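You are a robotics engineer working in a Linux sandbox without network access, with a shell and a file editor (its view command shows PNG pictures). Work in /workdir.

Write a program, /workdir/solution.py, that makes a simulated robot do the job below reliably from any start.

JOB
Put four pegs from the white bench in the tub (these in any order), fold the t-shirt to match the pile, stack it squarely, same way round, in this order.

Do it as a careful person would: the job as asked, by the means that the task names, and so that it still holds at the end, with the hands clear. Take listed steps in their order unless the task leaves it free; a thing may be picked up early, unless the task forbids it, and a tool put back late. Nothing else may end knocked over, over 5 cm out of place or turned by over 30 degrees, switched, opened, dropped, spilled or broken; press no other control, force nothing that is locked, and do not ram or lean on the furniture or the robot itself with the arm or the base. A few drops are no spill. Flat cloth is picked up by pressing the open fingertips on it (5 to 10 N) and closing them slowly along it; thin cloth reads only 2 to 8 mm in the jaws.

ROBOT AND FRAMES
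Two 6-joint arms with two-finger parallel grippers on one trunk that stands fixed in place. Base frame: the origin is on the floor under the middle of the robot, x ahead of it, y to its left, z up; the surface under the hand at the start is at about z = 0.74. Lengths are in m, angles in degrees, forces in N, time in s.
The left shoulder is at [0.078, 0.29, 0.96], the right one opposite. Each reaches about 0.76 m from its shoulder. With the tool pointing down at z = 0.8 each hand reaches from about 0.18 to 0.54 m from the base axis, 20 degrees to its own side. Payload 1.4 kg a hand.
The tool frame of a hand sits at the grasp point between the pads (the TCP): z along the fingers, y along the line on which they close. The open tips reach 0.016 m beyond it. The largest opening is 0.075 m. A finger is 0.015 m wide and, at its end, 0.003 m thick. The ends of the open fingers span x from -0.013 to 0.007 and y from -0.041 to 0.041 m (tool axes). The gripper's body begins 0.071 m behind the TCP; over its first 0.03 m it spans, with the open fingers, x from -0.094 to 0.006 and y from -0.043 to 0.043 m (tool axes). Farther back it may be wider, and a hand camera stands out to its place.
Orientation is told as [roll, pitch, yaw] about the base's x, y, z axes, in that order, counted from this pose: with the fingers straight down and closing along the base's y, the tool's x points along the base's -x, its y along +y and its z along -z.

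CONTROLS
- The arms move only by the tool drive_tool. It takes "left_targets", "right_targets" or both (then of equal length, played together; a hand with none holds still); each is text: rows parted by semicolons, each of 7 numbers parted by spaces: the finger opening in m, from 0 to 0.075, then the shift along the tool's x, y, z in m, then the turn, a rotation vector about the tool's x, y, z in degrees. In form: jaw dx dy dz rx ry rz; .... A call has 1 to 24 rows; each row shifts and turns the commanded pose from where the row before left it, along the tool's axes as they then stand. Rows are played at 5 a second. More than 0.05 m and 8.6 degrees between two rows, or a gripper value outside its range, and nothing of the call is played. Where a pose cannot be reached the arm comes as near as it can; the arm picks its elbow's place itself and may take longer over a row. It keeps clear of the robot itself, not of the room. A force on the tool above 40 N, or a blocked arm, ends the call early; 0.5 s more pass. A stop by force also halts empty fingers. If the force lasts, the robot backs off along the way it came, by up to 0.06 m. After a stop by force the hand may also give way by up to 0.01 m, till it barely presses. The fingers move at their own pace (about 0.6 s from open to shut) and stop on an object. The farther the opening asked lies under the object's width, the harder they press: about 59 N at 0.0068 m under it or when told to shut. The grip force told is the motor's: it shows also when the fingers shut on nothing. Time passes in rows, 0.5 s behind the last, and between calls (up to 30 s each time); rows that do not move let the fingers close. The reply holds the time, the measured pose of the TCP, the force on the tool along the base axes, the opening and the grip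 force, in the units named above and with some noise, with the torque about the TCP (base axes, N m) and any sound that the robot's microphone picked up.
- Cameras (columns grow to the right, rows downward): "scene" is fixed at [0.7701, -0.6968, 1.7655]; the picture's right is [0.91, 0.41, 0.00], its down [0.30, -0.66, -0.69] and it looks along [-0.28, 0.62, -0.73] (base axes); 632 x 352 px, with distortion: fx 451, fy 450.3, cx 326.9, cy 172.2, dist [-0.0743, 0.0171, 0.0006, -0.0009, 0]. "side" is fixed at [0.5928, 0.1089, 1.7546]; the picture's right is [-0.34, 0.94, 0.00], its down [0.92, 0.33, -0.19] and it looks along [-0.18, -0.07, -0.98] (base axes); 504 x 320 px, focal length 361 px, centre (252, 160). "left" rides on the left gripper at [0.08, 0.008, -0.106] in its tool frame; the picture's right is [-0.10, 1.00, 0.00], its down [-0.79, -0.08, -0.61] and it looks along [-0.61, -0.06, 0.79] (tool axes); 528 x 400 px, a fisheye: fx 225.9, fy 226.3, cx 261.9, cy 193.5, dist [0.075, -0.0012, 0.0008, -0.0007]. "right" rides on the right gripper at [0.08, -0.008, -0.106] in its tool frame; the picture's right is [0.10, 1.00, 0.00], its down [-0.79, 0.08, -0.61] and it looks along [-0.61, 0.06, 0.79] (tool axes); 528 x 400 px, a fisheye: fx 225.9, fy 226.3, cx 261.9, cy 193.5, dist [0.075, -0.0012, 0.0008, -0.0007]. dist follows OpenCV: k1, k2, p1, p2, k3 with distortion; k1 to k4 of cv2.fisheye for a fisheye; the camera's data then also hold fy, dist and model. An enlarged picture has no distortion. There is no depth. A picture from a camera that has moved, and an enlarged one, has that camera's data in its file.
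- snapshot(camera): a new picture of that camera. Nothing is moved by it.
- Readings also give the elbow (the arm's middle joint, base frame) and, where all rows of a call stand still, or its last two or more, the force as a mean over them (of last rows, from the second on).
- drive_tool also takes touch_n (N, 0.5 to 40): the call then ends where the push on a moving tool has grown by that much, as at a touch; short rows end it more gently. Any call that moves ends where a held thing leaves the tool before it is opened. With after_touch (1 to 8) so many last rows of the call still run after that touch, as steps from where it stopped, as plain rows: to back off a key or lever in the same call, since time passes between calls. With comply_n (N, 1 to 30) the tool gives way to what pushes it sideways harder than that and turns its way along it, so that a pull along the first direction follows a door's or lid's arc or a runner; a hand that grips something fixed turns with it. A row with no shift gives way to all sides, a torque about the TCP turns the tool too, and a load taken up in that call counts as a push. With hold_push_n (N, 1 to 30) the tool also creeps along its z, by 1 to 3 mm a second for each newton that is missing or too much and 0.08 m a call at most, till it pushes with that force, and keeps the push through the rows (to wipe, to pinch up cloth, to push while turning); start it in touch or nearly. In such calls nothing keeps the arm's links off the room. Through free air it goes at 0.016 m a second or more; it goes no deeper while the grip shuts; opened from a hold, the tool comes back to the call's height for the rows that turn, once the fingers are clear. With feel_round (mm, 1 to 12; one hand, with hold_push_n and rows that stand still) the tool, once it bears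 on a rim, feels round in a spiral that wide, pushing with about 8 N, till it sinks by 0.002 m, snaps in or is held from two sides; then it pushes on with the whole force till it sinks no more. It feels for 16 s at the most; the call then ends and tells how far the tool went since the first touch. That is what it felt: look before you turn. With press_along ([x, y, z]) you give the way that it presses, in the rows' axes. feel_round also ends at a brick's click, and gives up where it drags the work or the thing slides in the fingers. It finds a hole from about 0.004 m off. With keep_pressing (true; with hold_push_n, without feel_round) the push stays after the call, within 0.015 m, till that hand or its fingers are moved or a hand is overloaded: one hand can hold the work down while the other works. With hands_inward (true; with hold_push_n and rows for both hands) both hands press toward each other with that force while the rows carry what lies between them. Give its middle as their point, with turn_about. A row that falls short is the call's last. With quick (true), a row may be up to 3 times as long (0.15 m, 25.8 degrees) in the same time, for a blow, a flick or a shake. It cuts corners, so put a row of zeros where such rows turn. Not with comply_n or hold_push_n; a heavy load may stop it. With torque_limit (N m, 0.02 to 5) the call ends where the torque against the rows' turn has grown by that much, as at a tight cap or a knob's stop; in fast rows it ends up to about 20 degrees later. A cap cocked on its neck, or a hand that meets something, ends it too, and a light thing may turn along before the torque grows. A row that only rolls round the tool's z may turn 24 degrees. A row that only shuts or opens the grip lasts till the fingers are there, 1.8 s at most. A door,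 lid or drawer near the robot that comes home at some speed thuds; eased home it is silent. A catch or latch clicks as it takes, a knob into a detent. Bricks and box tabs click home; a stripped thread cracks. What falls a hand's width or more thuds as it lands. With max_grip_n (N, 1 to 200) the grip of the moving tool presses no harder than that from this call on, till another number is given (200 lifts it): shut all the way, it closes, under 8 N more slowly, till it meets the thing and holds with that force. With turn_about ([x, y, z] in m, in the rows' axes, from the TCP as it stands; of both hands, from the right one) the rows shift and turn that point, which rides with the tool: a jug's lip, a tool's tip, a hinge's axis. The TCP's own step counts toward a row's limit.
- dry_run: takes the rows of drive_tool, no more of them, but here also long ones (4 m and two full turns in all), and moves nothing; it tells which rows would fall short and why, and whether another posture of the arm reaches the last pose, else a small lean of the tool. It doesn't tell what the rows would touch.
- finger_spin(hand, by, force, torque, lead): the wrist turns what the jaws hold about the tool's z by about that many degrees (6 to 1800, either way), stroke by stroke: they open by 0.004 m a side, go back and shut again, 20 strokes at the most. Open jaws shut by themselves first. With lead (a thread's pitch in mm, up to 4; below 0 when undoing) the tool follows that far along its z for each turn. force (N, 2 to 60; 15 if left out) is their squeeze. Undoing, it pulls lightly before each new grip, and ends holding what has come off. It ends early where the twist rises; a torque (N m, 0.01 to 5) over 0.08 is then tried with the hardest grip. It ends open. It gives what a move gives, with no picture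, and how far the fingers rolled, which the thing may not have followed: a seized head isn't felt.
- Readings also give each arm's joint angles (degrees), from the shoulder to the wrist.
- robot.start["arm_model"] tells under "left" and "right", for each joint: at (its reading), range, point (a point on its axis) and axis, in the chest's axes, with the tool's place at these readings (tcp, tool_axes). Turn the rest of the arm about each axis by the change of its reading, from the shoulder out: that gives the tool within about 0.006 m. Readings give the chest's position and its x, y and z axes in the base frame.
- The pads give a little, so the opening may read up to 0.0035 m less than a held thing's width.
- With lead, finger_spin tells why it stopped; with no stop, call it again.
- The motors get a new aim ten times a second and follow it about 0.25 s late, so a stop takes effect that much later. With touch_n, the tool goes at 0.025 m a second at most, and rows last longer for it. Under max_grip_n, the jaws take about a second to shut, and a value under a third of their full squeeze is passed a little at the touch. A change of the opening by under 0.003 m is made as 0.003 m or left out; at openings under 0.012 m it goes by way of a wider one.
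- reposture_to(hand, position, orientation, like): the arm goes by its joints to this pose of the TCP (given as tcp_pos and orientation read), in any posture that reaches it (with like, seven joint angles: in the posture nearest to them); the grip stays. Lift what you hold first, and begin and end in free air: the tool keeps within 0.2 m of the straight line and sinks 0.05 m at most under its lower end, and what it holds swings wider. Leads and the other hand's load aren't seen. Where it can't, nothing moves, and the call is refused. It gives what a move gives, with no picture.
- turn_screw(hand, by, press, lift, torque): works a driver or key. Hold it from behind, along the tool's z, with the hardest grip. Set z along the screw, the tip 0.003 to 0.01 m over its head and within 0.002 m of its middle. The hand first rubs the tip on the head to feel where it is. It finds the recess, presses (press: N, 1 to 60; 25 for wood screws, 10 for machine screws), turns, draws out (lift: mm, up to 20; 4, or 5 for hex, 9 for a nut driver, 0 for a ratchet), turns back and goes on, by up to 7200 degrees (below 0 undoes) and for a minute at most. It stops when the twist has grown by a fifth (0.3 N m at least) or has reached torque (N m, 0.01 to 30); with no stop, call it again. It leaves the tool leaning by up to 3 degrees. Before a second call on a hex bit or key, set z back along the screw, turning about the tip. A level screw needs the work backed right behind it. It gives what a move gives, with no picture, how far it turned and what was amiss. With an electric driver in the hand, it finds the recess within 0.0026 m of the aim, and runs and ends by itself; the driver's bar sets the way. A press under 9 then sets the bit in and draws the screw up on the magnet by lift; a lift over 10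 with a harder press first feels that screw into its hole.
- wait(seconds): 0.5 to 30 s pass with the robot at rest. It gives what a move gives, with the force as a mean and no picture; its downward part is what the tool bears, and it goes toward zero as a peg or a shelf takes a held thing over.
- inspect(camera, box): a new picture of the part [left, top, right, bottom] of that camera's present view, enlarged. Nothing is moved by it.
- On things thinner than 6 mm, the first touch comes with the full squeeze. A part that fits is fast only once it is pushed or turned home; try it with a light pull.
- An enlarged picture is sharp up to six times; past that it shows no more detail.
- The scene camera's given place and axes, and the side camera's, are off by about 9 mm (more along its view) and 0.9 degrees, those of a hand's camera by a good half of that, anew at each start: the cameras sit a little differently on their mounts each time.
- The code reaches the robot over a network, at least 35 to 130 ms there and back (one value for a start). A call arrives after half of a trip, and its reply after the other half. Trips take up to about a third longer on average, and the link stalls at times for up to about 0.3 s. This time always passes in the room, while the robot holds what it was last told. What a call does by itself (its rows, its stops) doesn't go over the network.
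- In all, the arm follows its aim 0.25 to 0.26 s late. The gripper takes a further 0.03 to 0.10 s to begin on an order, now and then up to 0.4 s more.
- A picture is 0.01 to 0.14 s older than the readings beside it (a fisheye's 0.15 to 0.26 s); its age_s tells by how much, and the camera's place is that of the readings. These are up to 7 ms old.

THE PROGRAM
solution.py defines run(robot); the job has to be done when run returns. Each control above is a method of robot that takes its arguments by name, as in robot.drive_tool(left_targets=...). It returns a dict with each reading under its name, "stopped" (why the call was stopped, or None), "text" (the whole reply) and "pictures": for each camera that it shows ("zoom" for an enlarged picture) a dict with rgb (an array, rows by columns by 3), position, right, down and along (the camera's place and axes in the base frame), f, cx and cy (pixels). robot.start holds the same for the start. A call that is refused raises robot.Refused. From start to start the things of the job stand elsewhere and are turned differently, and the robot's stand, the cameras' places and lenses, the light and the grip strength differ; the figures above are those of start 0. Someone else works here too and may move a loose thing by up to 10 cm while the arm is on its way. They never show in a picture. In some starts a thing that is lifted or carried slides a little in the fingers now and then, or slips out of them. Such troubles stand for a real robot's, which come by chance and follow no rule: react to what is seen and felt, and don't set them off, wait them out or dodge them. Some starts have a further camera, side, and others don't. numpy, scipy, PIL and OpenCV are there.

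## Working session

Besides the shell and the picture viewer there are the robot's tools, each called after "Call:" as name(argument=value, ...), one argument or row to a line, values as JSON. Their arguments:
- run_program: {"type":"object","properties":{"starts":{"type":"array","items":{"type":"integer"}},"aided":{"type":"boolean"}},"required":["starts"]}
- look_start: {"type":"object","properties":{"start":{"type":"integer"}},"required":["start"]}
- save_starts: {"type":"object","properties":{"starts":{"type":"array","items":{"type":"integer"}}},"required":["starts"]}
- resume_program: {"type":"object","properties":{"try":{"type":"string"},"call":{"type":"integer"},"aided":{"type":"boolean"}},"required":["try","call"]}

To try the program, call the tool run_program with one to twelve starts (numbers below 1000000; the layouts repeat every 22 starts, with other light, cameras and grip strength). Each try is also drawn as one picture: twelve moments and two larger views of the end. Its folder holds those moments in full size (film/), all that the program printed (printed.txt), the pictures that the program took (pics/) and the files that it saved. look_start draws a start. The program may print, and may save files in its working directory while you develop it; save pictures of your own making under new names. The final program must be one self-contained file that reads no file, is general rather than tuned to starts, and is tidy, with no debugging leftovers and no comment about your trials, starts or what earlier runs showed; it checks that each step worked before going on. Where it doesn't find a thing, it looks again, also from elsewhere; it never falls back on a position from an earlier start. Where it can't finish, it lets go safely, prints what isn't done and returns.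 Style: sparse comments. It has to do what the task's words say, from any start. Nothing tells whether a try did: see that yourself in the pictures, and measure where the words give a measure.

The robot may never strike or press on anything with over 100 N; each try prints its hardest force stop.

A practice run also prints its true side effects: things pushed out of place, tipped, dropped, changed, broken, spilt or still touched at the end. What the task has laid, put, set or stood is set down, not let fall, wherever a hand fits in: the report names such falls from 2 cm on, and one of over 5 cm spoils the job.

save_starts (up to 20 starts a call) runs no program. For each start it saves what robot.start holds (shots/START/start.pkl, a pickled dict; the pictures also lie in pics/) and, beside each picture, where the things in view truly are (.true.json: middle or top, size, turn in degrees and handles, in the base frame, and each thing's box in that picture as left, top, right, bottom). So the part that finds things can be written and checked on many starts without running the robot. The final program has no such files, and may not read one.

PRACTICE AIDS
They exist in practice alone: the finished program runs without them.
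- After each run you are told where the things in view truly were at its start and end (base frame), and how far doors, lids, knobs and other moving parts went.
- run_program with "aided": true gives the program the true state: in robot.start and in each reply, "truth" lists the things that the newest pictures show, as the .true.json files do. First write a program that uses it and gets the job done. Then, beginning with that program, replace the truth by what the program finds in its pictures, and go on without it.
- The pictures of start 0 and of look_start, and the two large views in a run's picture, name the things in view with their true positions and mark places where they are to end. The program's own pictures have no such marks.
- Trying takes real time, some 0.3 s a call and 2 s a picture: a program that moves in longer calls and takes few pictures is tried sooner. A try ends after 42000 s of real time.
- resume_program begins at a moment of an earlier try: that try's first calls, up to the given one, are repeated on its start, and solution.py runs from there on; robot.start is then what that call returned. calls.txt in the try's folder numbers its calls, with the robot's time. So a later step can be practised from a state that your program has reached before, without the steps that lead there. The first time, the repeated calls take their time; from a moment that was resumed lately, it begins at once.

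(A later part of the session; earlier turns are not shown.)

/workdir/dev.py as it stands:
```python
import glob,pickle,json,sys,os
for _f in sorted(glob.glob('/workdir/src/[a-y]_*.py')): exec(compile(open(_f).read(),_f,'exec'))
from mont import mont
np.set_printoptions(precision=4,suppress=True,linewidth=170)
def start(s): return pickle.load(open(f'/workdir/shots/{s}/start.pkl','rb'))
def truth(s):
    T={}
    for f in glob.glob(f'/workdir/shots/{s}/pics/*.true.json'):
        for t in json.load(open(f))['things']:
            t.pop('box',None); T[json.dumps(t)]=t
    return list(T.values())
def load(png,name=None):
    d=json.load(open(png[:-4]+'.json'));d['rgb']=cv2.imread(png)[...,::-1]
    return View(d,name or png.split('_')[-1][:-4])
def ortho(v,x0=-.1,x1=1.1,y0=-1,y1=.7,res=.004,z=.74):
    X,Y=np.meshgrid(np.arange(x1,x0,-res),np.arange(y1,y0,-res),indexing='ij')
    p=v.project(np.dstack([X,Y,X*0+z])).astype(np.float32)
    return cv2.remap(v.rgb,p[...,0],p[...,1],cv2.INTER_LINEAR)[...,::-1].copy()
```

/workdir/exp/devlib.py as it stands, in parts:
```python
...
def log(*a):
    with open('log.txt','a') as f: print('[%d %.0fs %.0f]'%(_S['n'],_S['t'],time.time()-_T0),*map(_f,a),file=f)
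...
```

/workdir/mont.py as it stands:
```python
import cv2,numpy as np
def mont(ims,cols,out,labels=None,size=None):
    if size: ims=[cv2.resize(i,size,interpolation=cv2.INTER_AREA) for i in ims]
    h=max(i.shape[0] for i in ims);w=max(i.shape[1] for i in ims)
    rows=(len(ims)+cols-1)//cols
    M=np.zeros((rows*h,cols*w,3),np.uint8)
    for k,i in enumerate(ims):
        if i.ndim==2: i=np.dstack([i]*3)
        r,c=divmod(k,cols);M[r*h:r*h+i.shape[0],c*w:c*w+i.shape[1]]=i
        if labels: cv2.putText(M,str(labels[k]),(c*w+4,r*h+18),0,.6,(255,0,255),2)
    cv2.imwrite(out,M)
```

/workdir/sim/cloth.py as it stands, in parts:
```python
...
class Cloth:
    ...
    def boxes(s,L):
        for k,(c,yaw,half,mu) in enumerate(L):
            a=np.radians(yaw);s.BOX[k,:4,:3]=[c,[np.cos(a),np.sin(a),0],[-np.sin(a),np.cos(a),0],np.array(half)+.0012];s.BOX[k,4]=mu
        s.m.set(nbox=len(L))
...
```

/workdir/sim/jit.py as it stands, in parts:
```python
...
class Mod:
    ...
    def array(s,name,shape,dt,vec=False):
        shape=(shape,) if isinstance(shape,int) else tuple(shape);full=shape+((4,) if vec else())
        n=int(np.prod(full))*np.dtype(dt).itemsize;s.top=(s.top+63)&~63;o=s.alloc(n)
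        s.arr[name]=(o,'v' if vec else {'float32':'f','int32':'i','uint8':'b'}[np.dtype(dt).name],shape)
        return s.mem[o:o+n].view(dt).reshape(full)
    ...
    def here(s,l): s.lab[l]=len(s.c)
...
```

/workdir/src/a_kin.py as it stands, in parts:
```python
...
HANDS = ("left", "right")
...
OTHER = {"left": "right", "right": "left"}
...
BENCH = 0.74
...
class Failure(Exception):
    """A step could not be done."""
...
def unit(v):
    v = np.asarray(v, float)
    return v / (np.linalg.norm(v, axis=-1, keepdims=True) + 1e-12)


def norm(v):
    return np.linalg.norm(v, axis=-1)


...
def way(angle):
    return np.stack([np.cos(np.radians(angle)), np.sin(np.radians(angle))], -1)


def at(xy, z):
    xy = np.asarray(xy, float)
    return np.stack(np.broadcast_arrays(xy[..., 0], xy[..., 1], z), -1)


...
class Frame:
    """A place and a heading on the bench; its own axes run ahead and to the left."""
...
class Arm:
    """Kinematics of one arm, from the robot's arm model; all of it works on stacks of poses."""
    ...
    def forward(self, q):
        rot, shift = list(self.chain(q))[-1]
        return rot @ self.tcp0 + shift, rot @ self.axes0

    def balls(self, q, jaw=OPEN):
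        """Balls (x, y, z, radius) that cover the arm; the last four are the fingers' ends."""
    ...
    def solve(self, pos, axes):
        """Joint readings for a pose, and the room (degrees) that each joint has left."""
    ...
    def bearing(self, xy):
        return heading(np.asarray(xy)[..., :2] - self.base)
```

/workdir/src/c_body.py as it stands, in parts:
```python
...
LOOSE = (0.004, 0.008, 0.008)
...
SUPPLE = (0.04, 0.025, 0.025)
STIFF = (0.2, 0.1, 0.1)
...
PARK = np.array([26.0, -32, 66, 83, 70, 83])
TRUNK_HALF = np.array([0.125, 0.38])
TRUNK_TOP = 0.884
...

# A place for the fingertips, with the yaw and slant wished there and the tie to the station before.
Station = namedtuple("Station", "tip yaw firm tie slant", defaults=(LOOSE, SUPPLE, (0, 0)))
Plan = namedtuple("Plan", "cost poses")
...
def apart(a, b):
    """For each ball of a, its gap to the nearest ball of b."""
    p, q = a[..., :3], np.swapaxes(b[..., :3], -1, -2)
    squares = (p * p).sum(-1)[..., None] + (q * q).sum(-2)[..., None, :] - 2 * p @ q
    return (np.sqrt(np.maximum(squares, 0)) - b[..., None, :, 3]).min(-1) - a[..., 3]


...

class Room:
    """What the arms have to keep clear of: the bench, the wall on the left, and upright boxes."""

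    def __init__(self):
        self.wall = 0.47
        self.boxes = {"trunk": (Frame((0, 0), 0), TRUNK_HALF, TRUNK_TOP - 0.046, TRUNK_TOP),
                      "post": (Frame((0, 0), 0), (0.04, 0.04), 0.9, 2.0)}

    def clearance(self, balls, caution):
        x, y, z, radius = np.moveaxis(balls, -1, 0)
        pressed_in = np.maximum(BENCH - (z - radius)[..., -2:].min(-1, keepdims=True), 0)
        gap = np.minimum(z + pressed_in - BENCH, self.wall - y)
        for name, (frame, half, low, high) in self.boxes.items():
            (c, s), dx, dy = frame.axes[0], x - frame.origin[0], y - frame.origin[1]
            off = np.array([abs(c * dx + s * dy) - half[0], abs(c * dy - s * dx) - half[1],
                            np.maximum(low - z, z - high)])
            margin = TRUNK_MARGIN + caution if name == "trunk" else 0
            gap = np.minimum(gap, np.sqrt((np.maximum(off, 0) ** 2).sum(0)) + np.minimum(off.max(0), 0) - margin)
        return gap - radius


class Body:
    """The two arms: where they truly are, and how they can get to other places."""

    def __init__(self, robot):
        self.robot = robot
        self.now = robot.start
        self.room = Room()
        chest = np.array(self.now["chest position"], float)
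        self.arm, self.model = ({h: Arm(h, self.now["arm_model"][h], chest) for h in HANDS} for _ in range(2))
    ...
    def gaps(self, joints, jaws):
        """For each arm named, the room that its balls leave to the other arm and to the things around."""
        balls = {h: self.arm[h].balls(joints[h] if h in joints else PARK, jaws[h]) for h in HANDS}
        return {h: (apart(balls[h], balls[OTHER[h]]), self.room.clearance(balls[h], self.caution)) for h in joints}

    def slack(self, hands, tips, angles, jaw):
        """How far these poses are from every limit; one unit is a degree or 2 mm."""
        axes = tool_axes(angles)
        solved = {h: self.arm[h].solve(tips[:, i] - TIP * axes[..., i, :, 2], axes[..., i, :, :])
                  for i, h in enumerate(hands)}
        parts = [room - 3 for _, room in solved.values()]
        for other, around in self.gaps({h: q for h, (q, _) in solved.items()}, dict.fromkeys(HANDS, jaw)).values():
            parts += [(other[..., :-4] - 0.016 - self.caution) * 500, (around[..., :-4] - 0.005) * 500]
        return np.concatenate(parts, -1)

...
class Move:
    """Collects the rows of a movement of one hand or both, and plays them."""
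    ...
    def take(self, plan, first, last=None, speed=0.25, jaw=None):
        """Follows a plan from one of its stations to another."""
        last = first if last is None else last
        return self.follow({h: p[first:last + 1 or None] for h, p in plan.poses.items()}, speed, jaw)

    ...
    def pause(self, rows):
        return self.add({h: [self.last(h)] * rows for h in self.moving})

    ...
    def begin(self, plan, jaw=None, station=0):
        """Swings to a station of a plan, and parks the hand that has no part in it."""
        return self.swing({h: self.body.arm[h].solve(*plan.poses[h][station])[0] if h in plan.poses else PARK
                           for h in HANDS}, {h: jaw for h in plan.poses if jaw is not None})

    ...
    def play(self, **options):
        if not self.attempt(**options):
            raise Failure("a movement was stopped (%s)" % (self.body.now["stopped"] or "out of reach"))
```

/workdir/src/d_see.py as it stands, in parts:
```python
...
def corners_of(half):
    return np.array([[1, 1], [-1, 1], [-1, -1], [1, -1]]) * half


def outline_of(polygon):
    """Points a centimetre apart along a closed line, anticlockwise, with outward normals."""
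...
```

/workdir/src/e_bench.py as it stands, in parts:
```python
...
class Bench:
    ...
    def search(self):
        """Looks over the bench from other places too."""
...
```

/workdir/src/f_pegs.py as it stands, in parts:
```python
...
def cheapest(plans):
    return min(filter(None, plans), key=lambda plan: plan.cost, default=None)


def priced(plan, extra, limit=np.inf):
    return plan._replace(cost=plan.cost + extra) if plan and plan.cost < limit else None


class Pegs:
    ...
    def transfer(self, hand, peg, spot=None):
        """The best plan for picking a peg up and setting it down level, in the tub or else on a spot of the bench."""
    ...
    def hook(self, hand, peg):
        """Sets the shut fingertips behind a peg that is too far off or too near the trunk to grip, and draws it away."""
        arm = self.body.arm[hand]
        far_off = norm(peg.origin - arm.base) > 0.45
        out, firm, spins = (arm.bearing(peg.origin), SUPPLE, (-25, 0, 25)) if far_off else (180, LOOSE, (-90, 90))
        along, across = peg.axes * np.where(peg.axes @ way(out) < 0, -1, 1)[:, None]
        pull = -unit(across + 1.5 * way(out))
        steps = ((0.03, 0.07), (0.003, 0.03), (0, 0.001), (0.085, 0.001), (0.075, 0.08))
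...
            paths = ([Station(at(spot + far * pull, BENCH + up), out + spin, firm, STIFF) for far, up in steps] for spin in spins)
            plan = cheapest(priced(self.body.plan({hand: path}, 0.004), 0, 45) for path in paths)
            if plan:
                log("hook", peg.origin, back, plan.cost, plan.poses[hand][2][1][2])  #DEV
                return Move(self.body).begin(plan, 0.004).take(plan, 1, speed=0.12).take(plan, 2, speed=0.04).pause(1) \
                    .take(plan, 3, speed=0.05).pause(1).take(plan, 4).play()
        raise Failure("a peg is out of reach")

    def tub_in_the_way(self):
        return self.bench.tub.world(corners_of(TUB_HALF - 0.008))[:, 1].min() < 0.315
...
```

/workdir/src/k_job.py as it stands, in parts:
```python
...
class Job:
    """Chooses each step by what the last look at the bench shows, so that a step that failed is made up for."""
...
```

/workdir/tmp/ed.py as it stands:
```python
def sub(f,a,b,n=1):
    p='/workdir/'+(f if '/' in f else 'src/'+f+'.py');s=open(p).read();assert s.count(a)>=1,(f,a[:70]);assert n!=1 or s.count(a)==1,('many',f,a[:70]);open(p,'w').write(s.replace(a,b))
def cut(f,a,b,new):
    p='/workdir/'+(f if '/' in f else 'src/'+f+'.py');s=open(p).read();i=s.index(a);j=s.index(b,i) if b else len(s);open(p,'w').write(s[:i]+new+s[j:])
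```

```bash
cd /workdir; export OPENBLAS_NUM_THREADS=1; cat > tmp/tk2.py <<'E'
exec(open('/workdir/dev.py').read())
import re
from numpy import array
np.set_printoptions(precision=3,suppress=True,linewidth=220)
S=start(0);arm={h:Arm(h,S['arm_model'][h],np.array(S['chest position'])) for h in HANDS}
HIT=[];FREE=[]
for f in glob.glob('runs/015_*/dry.pkl'):
    for e in pickle.load(open(f,'rb'))[-1]:
        if e[0]!='body': continue
        h=e[1];p,ax=arm[h].forward(e[2][h]);m=re.search(r"row 7 \(row 7: the arm would meet the robot's body; short by ([\d.]+) m and 0.0",e[4])
        if m and float(m.group(1))<.075: HIT.append(('dry',arm[h].balls(arm[h].solve(p+e[3]-unit(e[3])*float(m.group(1)),ax)[0],.042)))
        elif 'short' not in e[4]: FREE.append(arm[h].balls(arm[h].solve(p+e[3],ax)[0],.042))
for f in glob.glob('runs/0[12]*/log.txt'):
    T=open(f).read().split('\n')
    for a,b in zip(T,T[1:]):
        if ("robot's body" in a or 'blocked' in a) and '] cut' in b:
            try: C=eval(b.split('cut ')[1])
            except Exception: continue
            for c in C:
                if c[0] in a and len(c)==5:
                    HIT.append((f[5:-8]+(' blk' if 'blocked' in a else ''),arm[c[0]].balls(array(c[1]),.02)))
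pickle.dump((HIT,FREE),open('tmp/trunk.pkl','wb'))
def gap(B,box):
    o=abs(B[...,:3]-[0,0,(box[2]+box[3])/2])-[box[0],box[1],(box[3]-box[2])/2];return norm(np.maximum(o,0))+np.minimum(o.max(-1),0)-B[...,3]
H=np.array([b for t,b in HIT]);F=np.array(FREE);dry=np.array([t=='dry' for t,b in HIT]);print(len(H),dry.sum(),len(F))
for box in((.125,.38,.838,.884),(.167,.42,.82,.86),(.15,.4,.82,.87),(.167,.42,.83,.88)):
    g=gap(H[:,2:],box);k=g.argmin(1)+2;print(box)
    for i in sorted(set(k)): print('   ',i,np.sort(g.min(1)[(k==i)&dry]*1000).round().astype(int),'run',np.sort(g.min(1)[(k==i)&~dry]*1000).round().astype(int),'free',np.sort(gap(F[:,i],box)*1000)[:5].round())
for t,b in HIT:
    if t!='dry':
        g=gap(b[2:],(.167,.42,.82,.86));k=g.argmin()+2;print(t,k,g.min().round(3),b[k],b[-1,:3])
E
python3 - < tmp/tk2.py | cut -c1-260 | head -90
```

```text
625 594 556
(0.125, 0.38, 0.838, 0.884)
    2 [] run [146 148] free [35. 41. 42. 43. 43.]
    9 [-13 -13 -12 -11 -10  -6  -5  -4  -4  -3  -2  -2  -1  -1   0   0   0   1   2   3   3   4   4   5   6   6   6   6   8   9   9  10  10  10  10  11  11  11  12  12  13  13  13  14  14  14  15  17  17  21  21  21  23  24
  24  25  25  27  31  31  41  45] run [] free [-17. -15. -11. -10.  -5.]
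    11 [ 1  3  7  7  8  9  9 10 11 12 12 12 15 15 17 18 19 19 23 25 25 26 26 27 29 29 30 31 33 34 35 38 39 42 44] run [] free [25. 33. 33. 34. 34.]
    12 [ 3 13 16 17 17 30 44 45] run [] free [11. 15. 15. 16. 17.]
    13 [28] run [] free [10. 20. 20. 22. 22.]
    14 [-25 -20 -20 -20 -17 -16 -15 -14 -12 -11  -8  -8  -6  -5  -3  -2  -2  -1  -1   2   2   5   6   6   6   8   9   9   9  11  11  12  13  13  15  15  16  16  16  17  18  19  19  20  20  20  20  20  21  21  21  21  21  21
  22  22  22  22  22  23  23  23  24  24  26  26  26  26  26  26  26  27  27  27  28  28  28  28  29  29  29  29  29  29  30  30  30  30  31  31  31  31  31  32  32  32  32  32  33  33  33  33  34  34  34  35  35  35
  35  35  36  36  36  37  37  37  37  37  38  38  38  38  39  39  40  40  40  40  41  41  42  44  44  44  47  79 101] run [43] free [-33. -29. -27. -26. -25.]
    15 [-6 -2  0  1  3  3  7  8  9 10 10 14 14 15 18 19 19 20 20 21 22 22 23 23 23 24 24 25 25 26 27 27 27 28 28 29 30 31 31 31 31 31 32 32 32 32 32 32 32 33 33 33 33 34 34 34 34 35 35 35 35 35 36 37 37 40 42 43 44 49] run [] free [-15. -13. -13. -10. -10.]
    16 [-14 -13  -8  -3  -3  -2  -2   0   1   3   9   9   9  10  13  14  16  17  18  19  20  21  22  22  24  24  24  25  25  25  25  26  27  27  27  28  29  29  29  29  30  31  31  31  31  32  32  32  32  32  33  33  34  34
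  34  34  34  34  35  35  36] run [] free [-17. -16. -11. -10.  -9.]
    17 [-3 -2  6  6  6  8  9 10 11 12 14 14 16 17 17 17 18 19 19 20 20 20 21 21 22 23 23 23 24 24 25 25 25 25 25 26 26 26 26 26 27 27 27 27 28 28 28 28 29 30 30 31 33 34 35 35 35 38 39 40 46 57] run [47] free [-1.  3.  3.  3.  4.]
    18 [-4  7  8 10 11 12 12 15 15 15 17 17 17 17 18 18 18 19 19 19 19 20 20 21 22 22 22 23 23 24 25 25 25 26 26 26 26 26 26 26 27 28 30 30 32 32 32 33 33 34 37 43 44 46] run [52] free [-16.  -4.  -4.  -3.  -1.]
    19 [ 2  4  5 10 11 12 16 16 23 33 38 51 55] run [46 61 61] free [-9. -7. -5. -2. -0.]
    20 [ 6  6 13 18 19 66] run [] free [-8. -7. -2. -1.  1.]
    21 [-6 -5 -4 -1 -1  0  3  8 10 10 14 15 16 17 17 18 18 18 19 20 22 24 28 28 28 29 29 30 31 31 32 33 34 35 36 37 44 45 46 47 48 51 53 94] run [35 36 36 36 36 37 38 39 39 61 73 75 75 77 77 79 80 84 84 89 89 90] free [-23. -18. -17. -17. -17.]
    22 [-8 -6 -4  2  3  5  5  6  6  7 10 10 14 18 21 21 22 23 23 23 25 25 26 26 28 30 30 31 32 35 36 36 37 37 41 41 43 48 55 58 96] run [52] free [-22. -18. -15. -15. -13.]
(0.167, 0.42, 0.82, 0.86)
    2 [] run [142 146] free [48. 53. 56. 62. 62.]
    9 [-9 -9 -8 -7 -7 -7 -7 -6 -5 -1  1  3 13] run [] free [-7. -6. -5. -4. -4.]
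    10 [-12] run [] free [ 4. 18. 22. 28. 33.]
    11 [-13 -12 -12 -12 -12 -11 -11 -11 -11 -11 -11 -11 -10 -10  -9  -9  -9  -9  -8  -8  -8  -8  -7  -7  -7  -6  -6  -6  -6  -6  -6  -5  -5  -5  -4  -3   4   5  22] run [] free [-8. -8. -7. -6. -5.]
    12 [-20 -17 -17 -17 -17 -17 -14 -14 -13 -13 -11 -11 -10 -10 -10  -9  -8  -8  -7  -6  -5  -5  -4  -2  -1   0   0   0   3] run [] free [-11.  -3.   2.   2.   5.]
    13 [-8 -7 -4 -3] run [] free [-11.  -9.  -7.  -7.  -6.]
    14 [-21 -21 -20 -20 -19 -19 -19 -19 -18 -18 -18 -18 -17 -16 -16 -16 -16 -16 -16 -16 -16 -15 -15 -15 -14 -14 -14 -14 -13 -13 -13 -13 -13 -13 -13 -13 -13 -13 -12 -12 -12 -12 -12 -12 -12 -12 -11 -11 -11 -11 -11 -10 -10 -10
 -10 -10  -9  -9  -9  -8  -8  -8  -8  -8  -7  -7  -7  -7  -7  -6  -6  -6  -6  -6  -6  -5  -5  -5  -5  -5  -5  -5  -4  -4  -3  -3  -2  -2  -2  -1  -1  -1   0   0   0   1   1   3   3   4   4   5   9   9  11  12  14 103
 125] run [1] free [-14. -12. -10. -10.  -9.]
    15 [-22 -22 -21 -20 -19 -19 -19 -18 -16 -16 -16 -16 -15 -15 -15 -15 -14 -14 -13 -13 -13 -12 -12 -11 -11 -11 -11 -11 -11 -11 -10 -10 -10 -10 -10 -10 -10 -10 -10 -10  -9  -9  -9  -9  -9  -9  -9  -9  -8  -7  -7  -7  -7  -6
  -6  -5  -5  -5  -3  -3  -2  -1   5   5] run [] free [-5. -3. -2.  0.  3.]
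    16 [-23 -21 -20 -20 -20 -20 -19 -19 -18 -18 -17 -17 -17 -16 -16 -16 -15 -15 -15 -15 -14 -13 -13 -13 -13 -13 -12 -12 -12 -12 -11 -11 -11 -11 -11 -11 -10 -10 -10 -10 -10  -9  -8  -8  -8  -8  -8  -8  -7  -7  -7  -7  -6  -5
  -4  -3   3   4   5   6  38] run [] free [-4. -2. -0.  1.  1.]
    17 [-23 -22 -22 -22 -20 -19 -19 -19 -19 -18 -18 -18 -18 -17 -17 -17 -17 -17 -17 -17 -17 -17 -17 -17 -16 -16 -16 -16 -16 -16 -15 -14 -14 -14 -14 -14 -14 -14 -13 -13 -13 -12 -12 -12 -12 -12 -11 -11 -11 -10 -10 -10 -10  -9
  -9  -8  -8  -7  -6  -3  -1   0   5  15] run [3] free [-19.  -9.  -8.  -8.  -5.]
    18 [-22 -20 -20 -20 -20 -19 -19 -19 -19 -18 -18 -18 -17 -17 -17 -16 -16 -16 -16 -16 -15 -15 -14 -14 -14 -14 -13 -13 -12 -12 -12 -12 -11 -10 -10 -10  -9  -9  -9  -9  -8  -8  -7  -7  -6  -5  -3  -2   0   1   2  39] run [9] free [-22. -10.  -9.  -7.  -6.]
    19 [-15 -14 -13 -13 -11 -11  -8  -7  -6  -6  -5  -4  -4  -3   4  24] run [ 2 16 16] free [-10.  -9.  -7.  -3.  -0.]
    20 [-19 -16 -16 -13 -11 -11  -8  -5  -4   0   1   6  34] run [] free [-8. -1.  0.  1.  2.]
    21 [-18 -18 -17 -14 -13 -13 -12 -11 -11 -11 -10 -10 -10  -8  -8  -7  -6  -5  -5  -4  -4  -2  -2  -1  -1  -1  -1   0   0   1   1   2   3   3   4   4   4   6  10  11  12  15  22  22  23  26  26  27  30  30  31  33  33  36
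  37  38  38  39  40  41  44  46  48  50  50  52  63  70 115 117] run [ 1  1  2  2  2  2  3  3  3 34 37 38 38 40 40 44 49 50 55 56 57 65] free [-15.  -8.  -6.  -4.  -4.]
    22 [-21 -19 -19 -17 -17 -16 -16 -16 -15 -14 -14 -14 -13 -13 -12 -11 -10 -10 -10  -7  -7  -7  -6  -6  -5  -5  -3  -3  -3  -2  -1   0   1   1   2   2   3   4   7   8  11  14  16  17  19  19  27  28  29  30  34  35  35  37
  53  62  64  65  67] run [8] free [-11.  -9.  -9.  -7.  -4.]
(0.15, 0.4, 0.82, 0.87)
    2 [] run [143 144] free [42. 46. 46. 53. 53.]
    9 [-17 -15 -13 -13 -13 -12 -11 -11 -10 -10 -10  -6  -6  -5  -5  -5  -5  -4  -4  -4  -4  -4  -4  -3  -2  -2  -1  -1  -1   0   1   2   2   2   2   2   3   5   6   7   8   9   9   9   9  18] run [] free [-17. -16. -14. -10.  -9.]
    11 [-5 -5 -1  0  0  0  1  1  4  7  8  8  9 12 18 26] run [] free [2. 8. 9. 9. 9.]
    12 [-7 -1 -1 -1 -1  0  0  0  1  4  4  5  5  6  9 11 11 12 12 13 14 14 16 17 17 17 20] run [] free [ 6. 10. 13. 14. 15.]
    13 [26] run [] free [-5. -4. -3. -2. -1.]
    14 [-20 -17 -16 -14 -14 -13 -13 -13 -13 -11 -11  -9  -9  -8  -8  -7  -7  -7  -6  -6  -6  -5  -5  -5  -4  -4  -4  -4  -3  -3  -2  -2  -2  -2  -2  -2  -2  -1  -1  -1  -1   0   0   0   1   1   1   1   1   1   1   1   1   1
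   2   2   2   2   2   3   3   3   3   3   3   3   3   4   4   4   4   4   4   4   4   5   5   5   5   5   5   5   5   5   6   6   6   6   7   7   7   7   7   7   8   8   9   9   9   9   9   9   9  10  10  10  10  10
  11  11  11  12  12  13  13  14  15  16  16  17  19  19  20  20  24  27  93 115] run [13] free [-24. -22. -20. -20. -19.]
    15 [-16 -15 -13 -11 -11 -11 -10  -9  -9  -7  -6  -6  -5  -5  -5  -4  -3  -3  -2  -2  -2  -2  -1  -1  -1   1   2   2   2   2   2   3   4   5   6   6   6   6   6   6   7   7   7   7   7   7   7   7   7   8   8   8   8   8
   8   8   8  10  10  10  10  10  12  12  13  14  18] run [] free [-13.  -9.  -7.  -6.  -5.]
    16 [-15 -12 -10  -9  -9  -9  -8  -7  -7  -7  -6  -6  -5  -5  -4  -4  -3  -3  -3  -3  -2  -1  -1   0   0   0   0   1   1   2   2   2   3   4   4   4   4   4   4   5   5   5   6   6   6   6   6   6   7   7   7   7   7   8
   8   9   9   9   9   9   9  10  10  11] run [] free [-10.  -9.  -6.  -4.  -4.]
    17 [-11 -10  -9  -7  -7  -7  -6  -6  -6  -5  -5  -5  -4  -4  -4  -3  -2  -2  -2  -2  -2  -1  -1  -1   0   0   0   0   0   0   0   0   1   1   1   1   1   2   3   3   3   3   3   4   4   5   5   5   5   5   6   6   8   8
   8  17  25  29] run [20] free [-12.  -8.  -2.  -2.   0.]
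    18 [-7 -7 -7 -6 -6 -5 -5 -4 -3 -3 -3 -3 -2 -2 -2 -2 -1  0  0  0  1  1  1  1  1  2  3  3  3  3  3  4  4  5  5  5  7  8 10 11 13 13 16 30 33 37] run [26] free [-6. -2. -1.  0.  0.]
    19 [-8 -7 -7 -7 -5 -4 -2  2  2  4  4  8  9 24 44] run [15 33] free [-8. -4. -4.  3.  4.]
    20 [-8 -7 -7 -6 -5 -5 -4 -4 -2 -2 -2 -1 -1  1  1  2  4  5  7 12 13] run [] free [-10.  -3.  -3.  -2.  -1.]
    21 [-11 -11 -11 -10 -10  -9  -8  -8  -7  -7  -6  -6  -5  -4  -3  -1  -1  -1   0   1   3   4   6   7   9  11  12  12  13  13  16  16  20  21  23  23  23  23  23  28  28  29  30  31  31  33  34  36  39  41  41  44  47  53
  60 105 107] run [10 11 11 11 11 12 13 14 14 33 41 50 51 51 53 53 56 62 62 67 67 68 69] free [-13. -12. -11. -10. -10.]
    22 [-20 -12 -10  -9  -8  -5  -5  -4  -3  -2  -2  -2   0   1   1   1   3   3   4   5   5   6   7   7   7   7   9   9  10  10  11  11  12  16  17  18  19  21  24  25  25  27  27  50  54  54  55  63] run [25] free [-17. -14. -13. -12. -12.]
(0.167, 0.42, 0.83, 0.88)
    2 [] run [125 128] free [28. 33. 36. 42. 42.]
    9 [-28 -27 -27 -26 -26 -24 -24 -24 -24 -24 -24 -23 -23 -23 -22 -22 -22 -21 -21 -21 -19 -19 -18 -18 -17 -17 -16 -15 -15 -15 -14 -14 -13 -12 -10  -9  -7  -7  -6  -3   2   8] run [] free [-27. -26. -25. -24. -23.]
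    11 [-23 -23 -18 -17 -17 -16 -16 -14 -13 -13 -13 -13 -11  -9  -9  -7  -7  -5   0   7   8  13] run [] free [-17.  -9.  -8.  -8.  -8.]
    12 [-24 -19 -19 -18 -18 -18 -17 -17 -16 -14 -13 -13 -13 -13 -12 -12 -12 -10  -8  -7  -7  -6  -6  -6  -5  -4  -3  -1   0   0   0   3] run [] free [-11.  -3.  -1.  -0.   1.]
    13 [-15  -9  -6  -1   0  13] run [] free [-22. -20. -19. -18. -18.]
    14 [-33 -31 -30 -30 -27 -27 -26 -26 -24 -24 -24 -23 -23 -22 -22 -22 -22 -21 -21 -21 -21 -21 -20 -20 -20 -19 -19 -19 -19 -19 -18 -18 -18 -17 -17 -17 -17 -16 -16 -16 -16 -16 -16 -16 -15 -15 -14 -14 -14 -14 -13 -13 -13 -13
 -12 -12 -12 -12 -12 -12 -12 -12 -12 -12 -12 -12 -11 -11 -11 -11 -10 -10  -9  -9  -8  -8  -7  -7  -7  -6  -6  -6  -6  -6  -6  -6  -5  -5  -5  -4  -4  -4  -3  -2  -2  -2  -1  -1   0   0   3   4   4   4   4   4   5   7
   7   9  11  11  15  83 105] run [11] free [-34. -32. -30. -30. -29.]
    15 [-29 -28 -28 -27 -26 -24 -23 -23 -22 -22 -21 -21 -21 -20 -20 -20 -19 -19 -19 -18 -18 -17 -16 -16 -15 -15 -15 -15 -15 -15 -14 -13 -12 -12 -11 -11 -11 -11 -11 -11 -11 -10 -10 -10 -10 -10 -10 -10 -10  -9  -9  -9  -9  -9
  -9  -9  -8  -8  -7  -7  -7  -7  -6  -6  -5  -5   2] run [] free [-23. -20. -17. -16. -15.]
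    16 [-27 -26 -26 -25 -25 -24 -24 -23 -22 -21 -20 -20 -20 -19 -18 -18 -17 -17 -17 -17 -17 -17 -16 -16 -16 -15 -15 -15 -15 -14 -14 -13 -13 -13 -13 -13 -13 -12 -12 -12 -11 -11 -11 -10 -10 -10 -10 -10  -9  -9  -8  -8  -8  -8
  -8  -8  -8  -7  -7  -7  -6] run [] free [-22. -20. -19. -16. -15.]
    17 [-28 -26 -26 -25 -24 -24 -23 -23 -22 -22 -22 -21 -21 -21 -20 -19 -19 -18 -18 -18 -18 -18 -17 -17 -17 -17 -17 -17 -17 -16 -16 -16 -16 -16 -15 -14 -14 -14 -14 -14 -14 -14 -14 -13 -13 -12 -12 -12 -11 -11 -11 -10  -9  -9
  -9  -5  -4  -3  -2  -1   0   2   4] run [4 6] free [-24. -19. -18. -12. -12.]
    18 [-24 -24 -23 -22 -22 -22 -21 -20 -20 -20 -20 -20 -19 -19 -19 -18 -17 -17 -17 -16 -16 -16 -16 -16 -15 -14 -14 -14 -14 -14 -13 -12 -12 -10 -10  -9  -9  -7  -7  -6  -6  16  19  22] run [9] free [-23. -19. -17. -17. -16.]
    19 [-24 -22 -21 -20 -19 -15 -14 -14 -13   4  10] run [18 18] free [-20. -18. -14. -13. -13.]
    20 [-25 -24 -24 -22 -22 -21 -20 -20 -19 -19 -18 -17 -16 -16 -15 -13 -13 -13 -10  -8  -5  -4   0   2] run [] free [-20. -20. -17. -13. -12.]
    21 [-27 -25 -24 -23 -22 -21 -21 -21 -21 -19 -19 -18 -18 -18 -18 -17 -17 -16 -16 -14 -14 -13 -13 -11 -10  -9  -8  -7  -6   2   3   4   6   6   6   7  10  11  12  13  13  14  17  18  19  20  20  21  24  25  26  28  30  30
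  32  43  50  95  97] run [-7 -6 -6 -6 -6 -5 -4 -3 -3 21 31 33 33 35 35 37 43 43 48 48 49 49] free [-23. -22. -21. -21. -20.]
    22 [-30 -23 -22 -20 -20 -19 -19 -18 -18 -17 -17 -17 -16 -15 -15 -15 -14 -14 -12 -11 -10  -6  -6  -6  -6  -5  -4  -3  -3  -3  -3  -2  -1  -1  -1   8   8   9  10  14  15  15  17  34  42  44  45  47] run [9] free [-29. -27. -25. -24. -23.]
026_start120 18 0.009 [ 0.197 -0.171  0.831  0.021] [ 0.213 -0.184  0.763]
024_start35 blk 21 0.044 [0.215 0.204 0.886 0.011] [0.234 0.194 0.883]
024_start35 blk 21 0.037 [0.209 0.205 0.883 0.011] [0.228 0.195 0.879]
024_start35 blk 21 0.055 [0.224 0.205 0.893 0.011] [0.243 0.194 0.89 ]
024_start35 blk 21 0.04 [0.213 0.206 0.882 0.011] [0.232 0.195 0.878]
```

```bash
cd /workdir; export OPENBLAS_NUM_THREADS=1; python3 - <<'E'
import pickle,numpy as np
np.set_printoptions(precision=3,suppress=True,linewidth=220)
norm=lambda v:np.linalg.norm(v,axis=-1)
HIT,F=pickle.load(open('tmp/trunk.pkl','rb'));H=np.array([b for t,b in HIT if t=='dry']);F=np.array(F)
def gap(B,c,h):
    P=B[...,:3].copy();P[...,1]=abs(P[...,1]);o=abs(P-c)-h;return norm(np.maximum(o,0))+np.minimum(o.max(-1),0)-B[...,3]
T=([0,0,.84],[.167,.42,.02])
g=gap(H[:,2:],*T).min(1);print((g>.004).sum(),(g>.012).sum(),len(g))
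for b in H[g>.012][::3]: print(b[-1,:3],b[14,:3])
for hx,hy,top in((.04,.04,.96),(.05,.05,.96),(.06,.06,.96),(.07,.1,.88),(.05,.1,.88),(.05,.06,1.0)):
    G=lambda B:np.minimum(gap(B[:,9:],*T),gap(B[:,9:],[.058,.29,(top+.86)/2],[hx,hy,(top-.86)/2])).min(1)
    print(hx,hy,top,(G(H)>.004).sum(),(G(H)>.012).sum(),(G(F)<-.005).sum())
E
grep -n "TRUNK\|post" src/*.py sim/*.py | cut -c1-200; grep -E "pegs|hook|FAIL|STEP Pegs" runs/026_start123/log.txt | head -30 | cut -c1-240
```

```text
80 57 594
[0.226 0.296 0.797] [0.126 0.301 0.917]
[0.175 0.326 0.898] [0.115 0.282 1.036]
[0.14  0.339 0.89 ] [0.09  0.428 1.01 ]
[ 0.143 -0.4    0.896] [ 0.027 -0.39   1.001]
[0.132 0.211 0.991] [0.006 0.301 1.017]
[ 0.208 -0.277  0.936] [ 0.15  -0.407  1.001]
[ 0.196 -0.337  0.922] [ 0.126 -0.434  1.024]
[0.187 0.326 0.908] [0.112 0.287 1.04 ]
[0.218 0.413 0.88 ] [0.074 0.457 0.925]
[ 0.133 -0.24   0.897] [ 0.019 -0.198  0.997]
[0.143 0.267 0.935] [0.156 0.373 1.05 ]
[ 0.15  -0.223  0.9  ] [ 0.105 -0.271  1.043]
[ 0.254 -0.332  0.975] [ 0.098 -0.345  0.983]
[0.182 0.268 0.922] [0.094 0.302 1.047]
[0.154 0.286 0.901] [0.091 0.391 0.999]
[ 0.314 -0.141  0.734] [ 0.171 -0.092  0.777]
[ 0.137 -0.402  0.888] [ 0.122 -0.304  1.01 ]
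[ 0.187 -0.219  0.968] [ 0.182 -0.369  1.011]
[ 0.189 -0.401  1.006] [ 0.106 -0.267  1.005]
0.04 0.04 0.96 77 43 46
0.05 0.05 0.96 59 27 54
0.06 0.06 0.96 45 19 69
0.07 0.1 0.88 78 49 82
0.05 0.1 0.88 79 57 61
0.05 0.06 1.0 32 9 64
src/c_body.py:11:TRUNK_HALF = np.array([0.125, 0.38])
src/c_body.py:12:TRUNK_TOP = 0.884
src/c_body.py:13:TRUNK_MARGIN = np.repeat([0.016, 0.032, 0.045, 0.032], [11, 3, 1, 8])
src/c_body.py:52:        self.boxes = {"trunk": (Frame((0, 0), 0), TRUNK_HALF, TRUNK_TOP - 0.046, TRUNK_TOP),
src/c_body.py:53:                      "post": (Frame((0, 0), 0), (0.04, 0.04), 0.9, 2.0)}
src/c_body.py:63:            margin = TRUNK_MARGIN + caution if name == "trunk" else 0
src/c_body.py:246:                self.call("reposture_to", hand=hand, position=pos.tolist(), orientation=angles.tolist(),
src/c_body.py:340:            off_trunk = norm(np.maximum(abs(pos[1:]) - [*TRUNK_HALF, TRUNK_TOP], 0))
src/d_see.py:116:    """A picture together with the arms' posture, sorted into colours."""
src/d_see.py:136:        edge = outline_of(corners_of(TRUNK_HALF)).points
src/d_see.py:137:        shapes = [np.vstack([at(edge, TRUNK_TOP), at(edge, TRUNK_TOP - 0.04)])]
src/d_see.py:244:    def postures(self, hand, low, high, count):
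src/d_see.py:245:        """Free postures of one arm with its hand inside a box, and where its camera is in each."""
src/d_see.py:256:        """Unlike working postures of one arm from which its camera sees many of the marks."""
src/d_see.py:258:        joints, pos, axes = self.postures(hand, middle - half, middle + half, 1500)
src/d_see.py:269:        """The posture from which a hand's camera sees all round a point, most steeply and closely."""
src/d_see.py:270:        joints, pos, axes = self.postures(hand, point + [-0.2, -0.2, 0.22], point + [0.2, 0.2, 0.42], 12000)
src/f_pegs.py:40:            away = np.array([max(TRUNK_HALF[0] + 0.115 - here[0], 0), 0])
sim/bot.py:154:    def reposture_to(s,hand,position,orientation,like=None): s.raw[hand]=(np.array(position),Rotation.from_euler('xyz',orientation,degrees=True).as_matrix()@DOWNWARD);s.move({hand:s.raw
[5 2s 17] pegs [[array([ 0.212, -0.086]), 129], [array([0.691, 0.361]), 63], [array([0.433, 0.084]), 30], [array([0.172, 0.207]), 81]]
[38 36s 187] pegs [[array([ 0.217, -0.086]), 127], [array([0.696, 0.362]), 63], [array([0.176, 0.205]), 77], [array([0.437, 0.084]), 31]]
[38 36s 187] STEP Pegs.store_one loose
[51 58s 276] pegs [[array([ 0.216, -0.087]), 128], [array([0.176, 0.205]), 77], [array([0.333, 0.142]), 29], [array([0.435, 0.082]), 30]]
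[51 58s 276] STEP Pegs.store_one loose
[65 76s 364] pegs [[array([ 0.216, -0.087]), 129], [array([0.176, 0.205]), 77], [array([0.437, 0.083]), 30]]
[65 76s 364] STEP Pegs.store_one loose
[76 92s 478] pegs [[array([0.351, 0.149]), 130], [array([0.176, 0.205]), 77], [array([0.439, 0.084]), 29]]
[76 92s 478] STEP Pegs.store_one loose
[79 98s 497] FAIL a movement was stopped (out of reach)
[86 103s 524] pegs [[array([0.351, 0.147]), 135], [array([0.176, 0.207]), 77], [array([0.437, 0.083]), 30]]
[86 103s 524] STEP Pegs.store_one loose
[98 119s 605] pegs [[array([0.351, 0.147]), 135], [array([0.177, 0.206]), 79]]
[98 119s 605] STEP Pegs.store_one loose
[110 136s 686] pegs [[array([0.177, 0.206]), 79]]
[110 136s 686] STEP Pegs.store_one loose
[113 142s 706] FAIL a movement was stopped (out of reach)
[120 147s 734] pegs [[array([0.176, 0.205]), 79]]
[120 147s 734] STEP Pegs.store_one loose
[122 151s 747] hook [0.175 0.21 ] 0.004 0.5839 [ 0.175 -0.633 -0.754]
[123 153s 756] FAIL a movement was stopped (out of reach)
[130 159s 785] pegs [[array([0.177, 0.206]), 79]]
[130 159s 785] STEP Pegs.store_one loose
[130 159s 785] hook [0.177 0.206] 0.004 8.2228 [-0.251  0.575 -0.779]
[132 166s 811] FAIL a movement was stopped (out of reach)
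[139 172s 841] pegs [[array([0.172, 0.204]), 69]]
[139 172s 841] STEP Pegs.store_one loose
[139 172s 841] hook [0.172 0.204] 0.004 9.5656 [-0.245  0.692 -0.679]
[140 176s 851] FAIL a movement was stopped (out of reach)
[147 181s 876] pegs [[array([0.171, 0.202]), 69]]
```

```bash
cd /workdir/tmp; export OPENBLAS_NUM_THREADS=1; python3 - <<'E'
from ed import *
cut('c_body','TRUNK_HALF = ','\n# A place for','''TRUNK_HALF = np.array([0.167, 0.42])
TRUNK_HEIGHTS = (0.82, 0.86)
''')
cut('c_body','class Room:','class Body:','''def off_box(balls, frame, half, low, high):
    """The gap between each ball and an upright box."""
    x, y, z, radius = np.moveaxis(balls, -1, 0)
    (c, s), dx, dy = frame.axes[0], x - frame.origin[0], y - frame.origin[1]
    off = np.array([abs(c * dx + s * dy) - half[0], abs(c * dy - s * dx) - half[1], np.maximum(low - z, z - high)])
    return np.sqrt((np.maximum(off, 0) ** 2).sum(0)) + np.minimum(off.max(0), 0) - radius


def off_trunk(balls, arm):
    """The gap between each ball of an arm and the trunk, its post, or the arm's own shoulder."""
    middle, is_hand = Frame((0, 0), 0), np.arange(balls.shape[-2]) > 9
    shoulder = off_box(balls, Frame(arm.base, 0), (0.05, 0.06), TRUNK_HEIGHTS[1], 1.0)
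    return np.min([off_box(balls, middle, TRUNK_HALF, *TRUNK_HEIGHTS), off_box(balls, middle, (0.04, 0.04), 0.9, 2.0),
                   np.where(is_hand, shoulder, 1)], 0)


class Room:
    """What the arms have to keep clear of: the bench, the wall on the left, and upright boxes."""

    def __init__(self):
        self.wall, self.boxes = 0.47, {}

    def clearance(self, balls):
        _, y, z, radius = np.moveaxis(balls, -1, 0)
        pressed_in = np.maximum(BENCH - (z - radius)[..., -2:].min(-1, keepdims=True), 0)
        return np.min([z + pressed_in - BENCH - radius, self.wall - y - radius,
                       *(off_box(balls, *box) for box in self.boxes.values())], 0)


''')
sub('c_body','''leave to the other arm and to the things around."""''','''leave to the other arm, the trunk and the things around."""''')
sub('c_body','''        return {h: (apart(balls[h], balls[OTHER[h]]), self.room.clearance(balls[h], self.caution)) for h in joints}''','''        return {h: (apart(balls[h], balls[OTHER[h]]) - self.caution, off_trunk(balls[h], self.arm[h]) - self.caution,
                    self.room.clearance(balls[h])) for h in joints}''')
sub('c_body','for other, around in self.gaps','for other, trunk, around in self.gaps')
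sub('c_body','[(other[..., :-4] - 0.016 - self.caution) * 500, (around','[(other[..., :-4] - 0.016) * 500, (trunk - 0.002) * 500, (around')
sub('c_body','''            off_trunk = norm(np.maximum(abs(pos[1:]) - [*TRUNK_HALF, TRUNK_TOP], 0))
            stride = np.interp(off_trunk - 5 * body.caution, [0.1, 0.2], [0.04, 0.12])''','''            room = norm(np.maximum(abs(pos[1:]) - [*TRUNK_HALF, TRUNK_HEIGHTS[1]], 0))
            stride = np.interp(room - 5 * body.caution, [0.08, 0.18], [0.04, 0.12])''')
sub('d_see','shapes = [np.vstack([at(edge, TRUNK_TOP), at(edge, TRUNK_TOP - 0.04)])]','shapes = [np.vstack([at(edge, z) for z in TRUNK_HEIGHTS])]')
sub('d_see','edge = outline_of(corners_of(TRUNK_HALF)).points','edge = outline_of(corners_of(TRUNK_HALF - 0.02)).points')
sub('f_pegs','TRUNK_HALF[0] + 0.115 - here[0]','TRUNK_HALF[0] + 0.085 - here[0]')
cut('f_pegs','        out, firm, spins =','        raise Failure("a peg is out of reach")','''        out, firm, spins = (arm.bearing(peg.origin), SUPPLE, (-25, 0, 25)) if far_off else (180, LOOSE, (-90, 90))
        along, across = peg.axes * np.where(peg.axes @ way(out) < 0, -1, 1)[:, None]
        pull, slant = -unit(across + 1.5 * way(out)), (0, 0) if far_off else (-40, 0)
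        for back, behind in ((0.004, 0.028), (0.014, 0.024), (0.024, 0.022), (0.03, 0.016)):
            spot = peg.origin - back * along + behind * across
            entry = spot if far_off else spot - (0.062 - back) * along + 0.012 * pull
            tips = at([entry + (0.03 if far_off else 0.06) * pull, entry, spot, spot + 0.085 * pull, spot + 0.085 * pull],
                      BENCH + np.array([0.07, 0.03 if far_off else 0.008, 0.001, 0.001, 0.08]))
            paths = ([Station(tip, out + spin, firm, STIFF, slant) for tip in tips] for spin in spins)
            plan = cheapest(priced(self.body.plan({hand: path}, 0.004), 0, 45) for path in paths)
            if plan:
                log("hook", peg.origin, back, plan.cost, plan.poses[hand][2][1][:, 2])  #DEV
                return Move(self.body).begin(plan, 0.004).take(plan, 1, speed=0.12).take(plan, 2, speed=0.04).pause(1) \\
                    .take(plan, 3, speed=0.05).pause(1).take(plan, 4).play()
''')
sub('f_pegs','spot + 0.085 * pull, spot + 0.085 * pull]','spot + 0.085 * pull, spot + 0.075 * pull]')
E
cd ..; cat > tmp/hk.py <<'E'
exec(open('/workdir/dev.py').read())
import time
np.set_printoptions(precision=3,suppress=True,linewidth=200)
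log=print;_S={};V={}
class R: start=dict(pickle.load(open('runs/026_start123/rec.pkl','rb'))[0],pictures={})
Move.play=lambda s,**k:print('   rows',len(s.rows['left']))
J=Job(R);B=J.bench;B.tub=Frame((.48,.38),0)
for h in HANDS: J.body.aim[h]=PARK
for h,p,y in(('left',(.176,.206),77),('left',(.17,.1),90),('left',(.17,.29),100),('left',(.18,.2),10),('right',(.216,-.087),128),('right',(.18,-.2),60),('left',(.2,.206),50),('left',(.22,.206),77),('left',(.24,.206),77),('left',(.72,.2),77)):
    peg=Frame(p,y);t=time.time();a=J.pegs.transfer(h,peg);b=J.pegs.transfer(h,peg,np.array([.45,.12]));print(h,p,y,a and a.cost,b and(b.cost,b.poses[h][2][1][:,2]))
    try: J.pegs.hook(h,peg)
    except Failure as e: print(e)
    print('   t',round(time.time()-t,1))
E
python3 - < tmp/hk.py
```

```text
left (0.176, 0.206) 77 None (np.float64(14.961134597250009), array([-0.419, -0.338, -0.842]))
a peg is out of reach
   t 0.1
left (0.17, 0.1) 90 None None
hook [0.17 0.1 ] 0.004 0.042840504322688024 [-0.737 -0.14  -0.661]
   rows 36
   t 0.1
left (0.17, 0.29) 100 None None
a peg is out of reach
   t 0.1
left (0.18, 0.2) 10 None (np.float64(1.7258041421942685), array([-0.137, -0.037, -0.99 ]))
hook [0.18 0.2 ] 0.004 0.008750795252222714 [-0.586 -0.042 -0.809]
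   rows 37
   t 0.0
right (0.216, -0.087) 128 None (np.float64(1.2112143807652749), array([-0.208,  0.326, -0.922]))
hook [ 0.216 -0.087] 0.004 0.01211548167776792 [-0.561  0.056 -0.826]
   rows 35
   t 0.0
right (0.18, -0.2) 60 None None
hook [ 0.18 -0.2 ] 0.004 0.007018235023020175 [-0.648  0.086 -0.757]
   rows 35
   t 0.1
left (0.2, 0.206) 50 2.3353517604764433 (np.float64(0.3316096723797916), array([-0.167, -0.176, -0.97 ]))
hook [0.2   0.206] 0.004 0.006409612333441962 [-0.602 -0.046 -0.797]
   rows 36
   t 0.1
left (0.22, 0.206) 77 0.6223884354737809 (np.float64(0.5052103276806483), array([-0.05 , -0.107, -0.993]))
hook [0.22  0.206] 0.004 0.0031093217898567013 [-0.605 -0.038 -0.795]
   rows 36
   t 0.1
left (0.24, 0.206) 77 0.06624506078851866 (np.float64(0.0017339872358159108), array([-0.005, -0.014, -1.   ]))
hook [0.24  0.206] 0.004 0.004207856162516127 [-0.594 -0.01  -0.805]
   rows 36
   t 0.0
left (0.72, 0.2) 77 None (np.float64(23.322360756531005), array([ 0.629,  0.453, -0.631]))
hook [0.72 0.2 ] 0.004 7.475917158931566 [ 0.748 -0.113 -0.654]
   rows 30
   t 0.1
```

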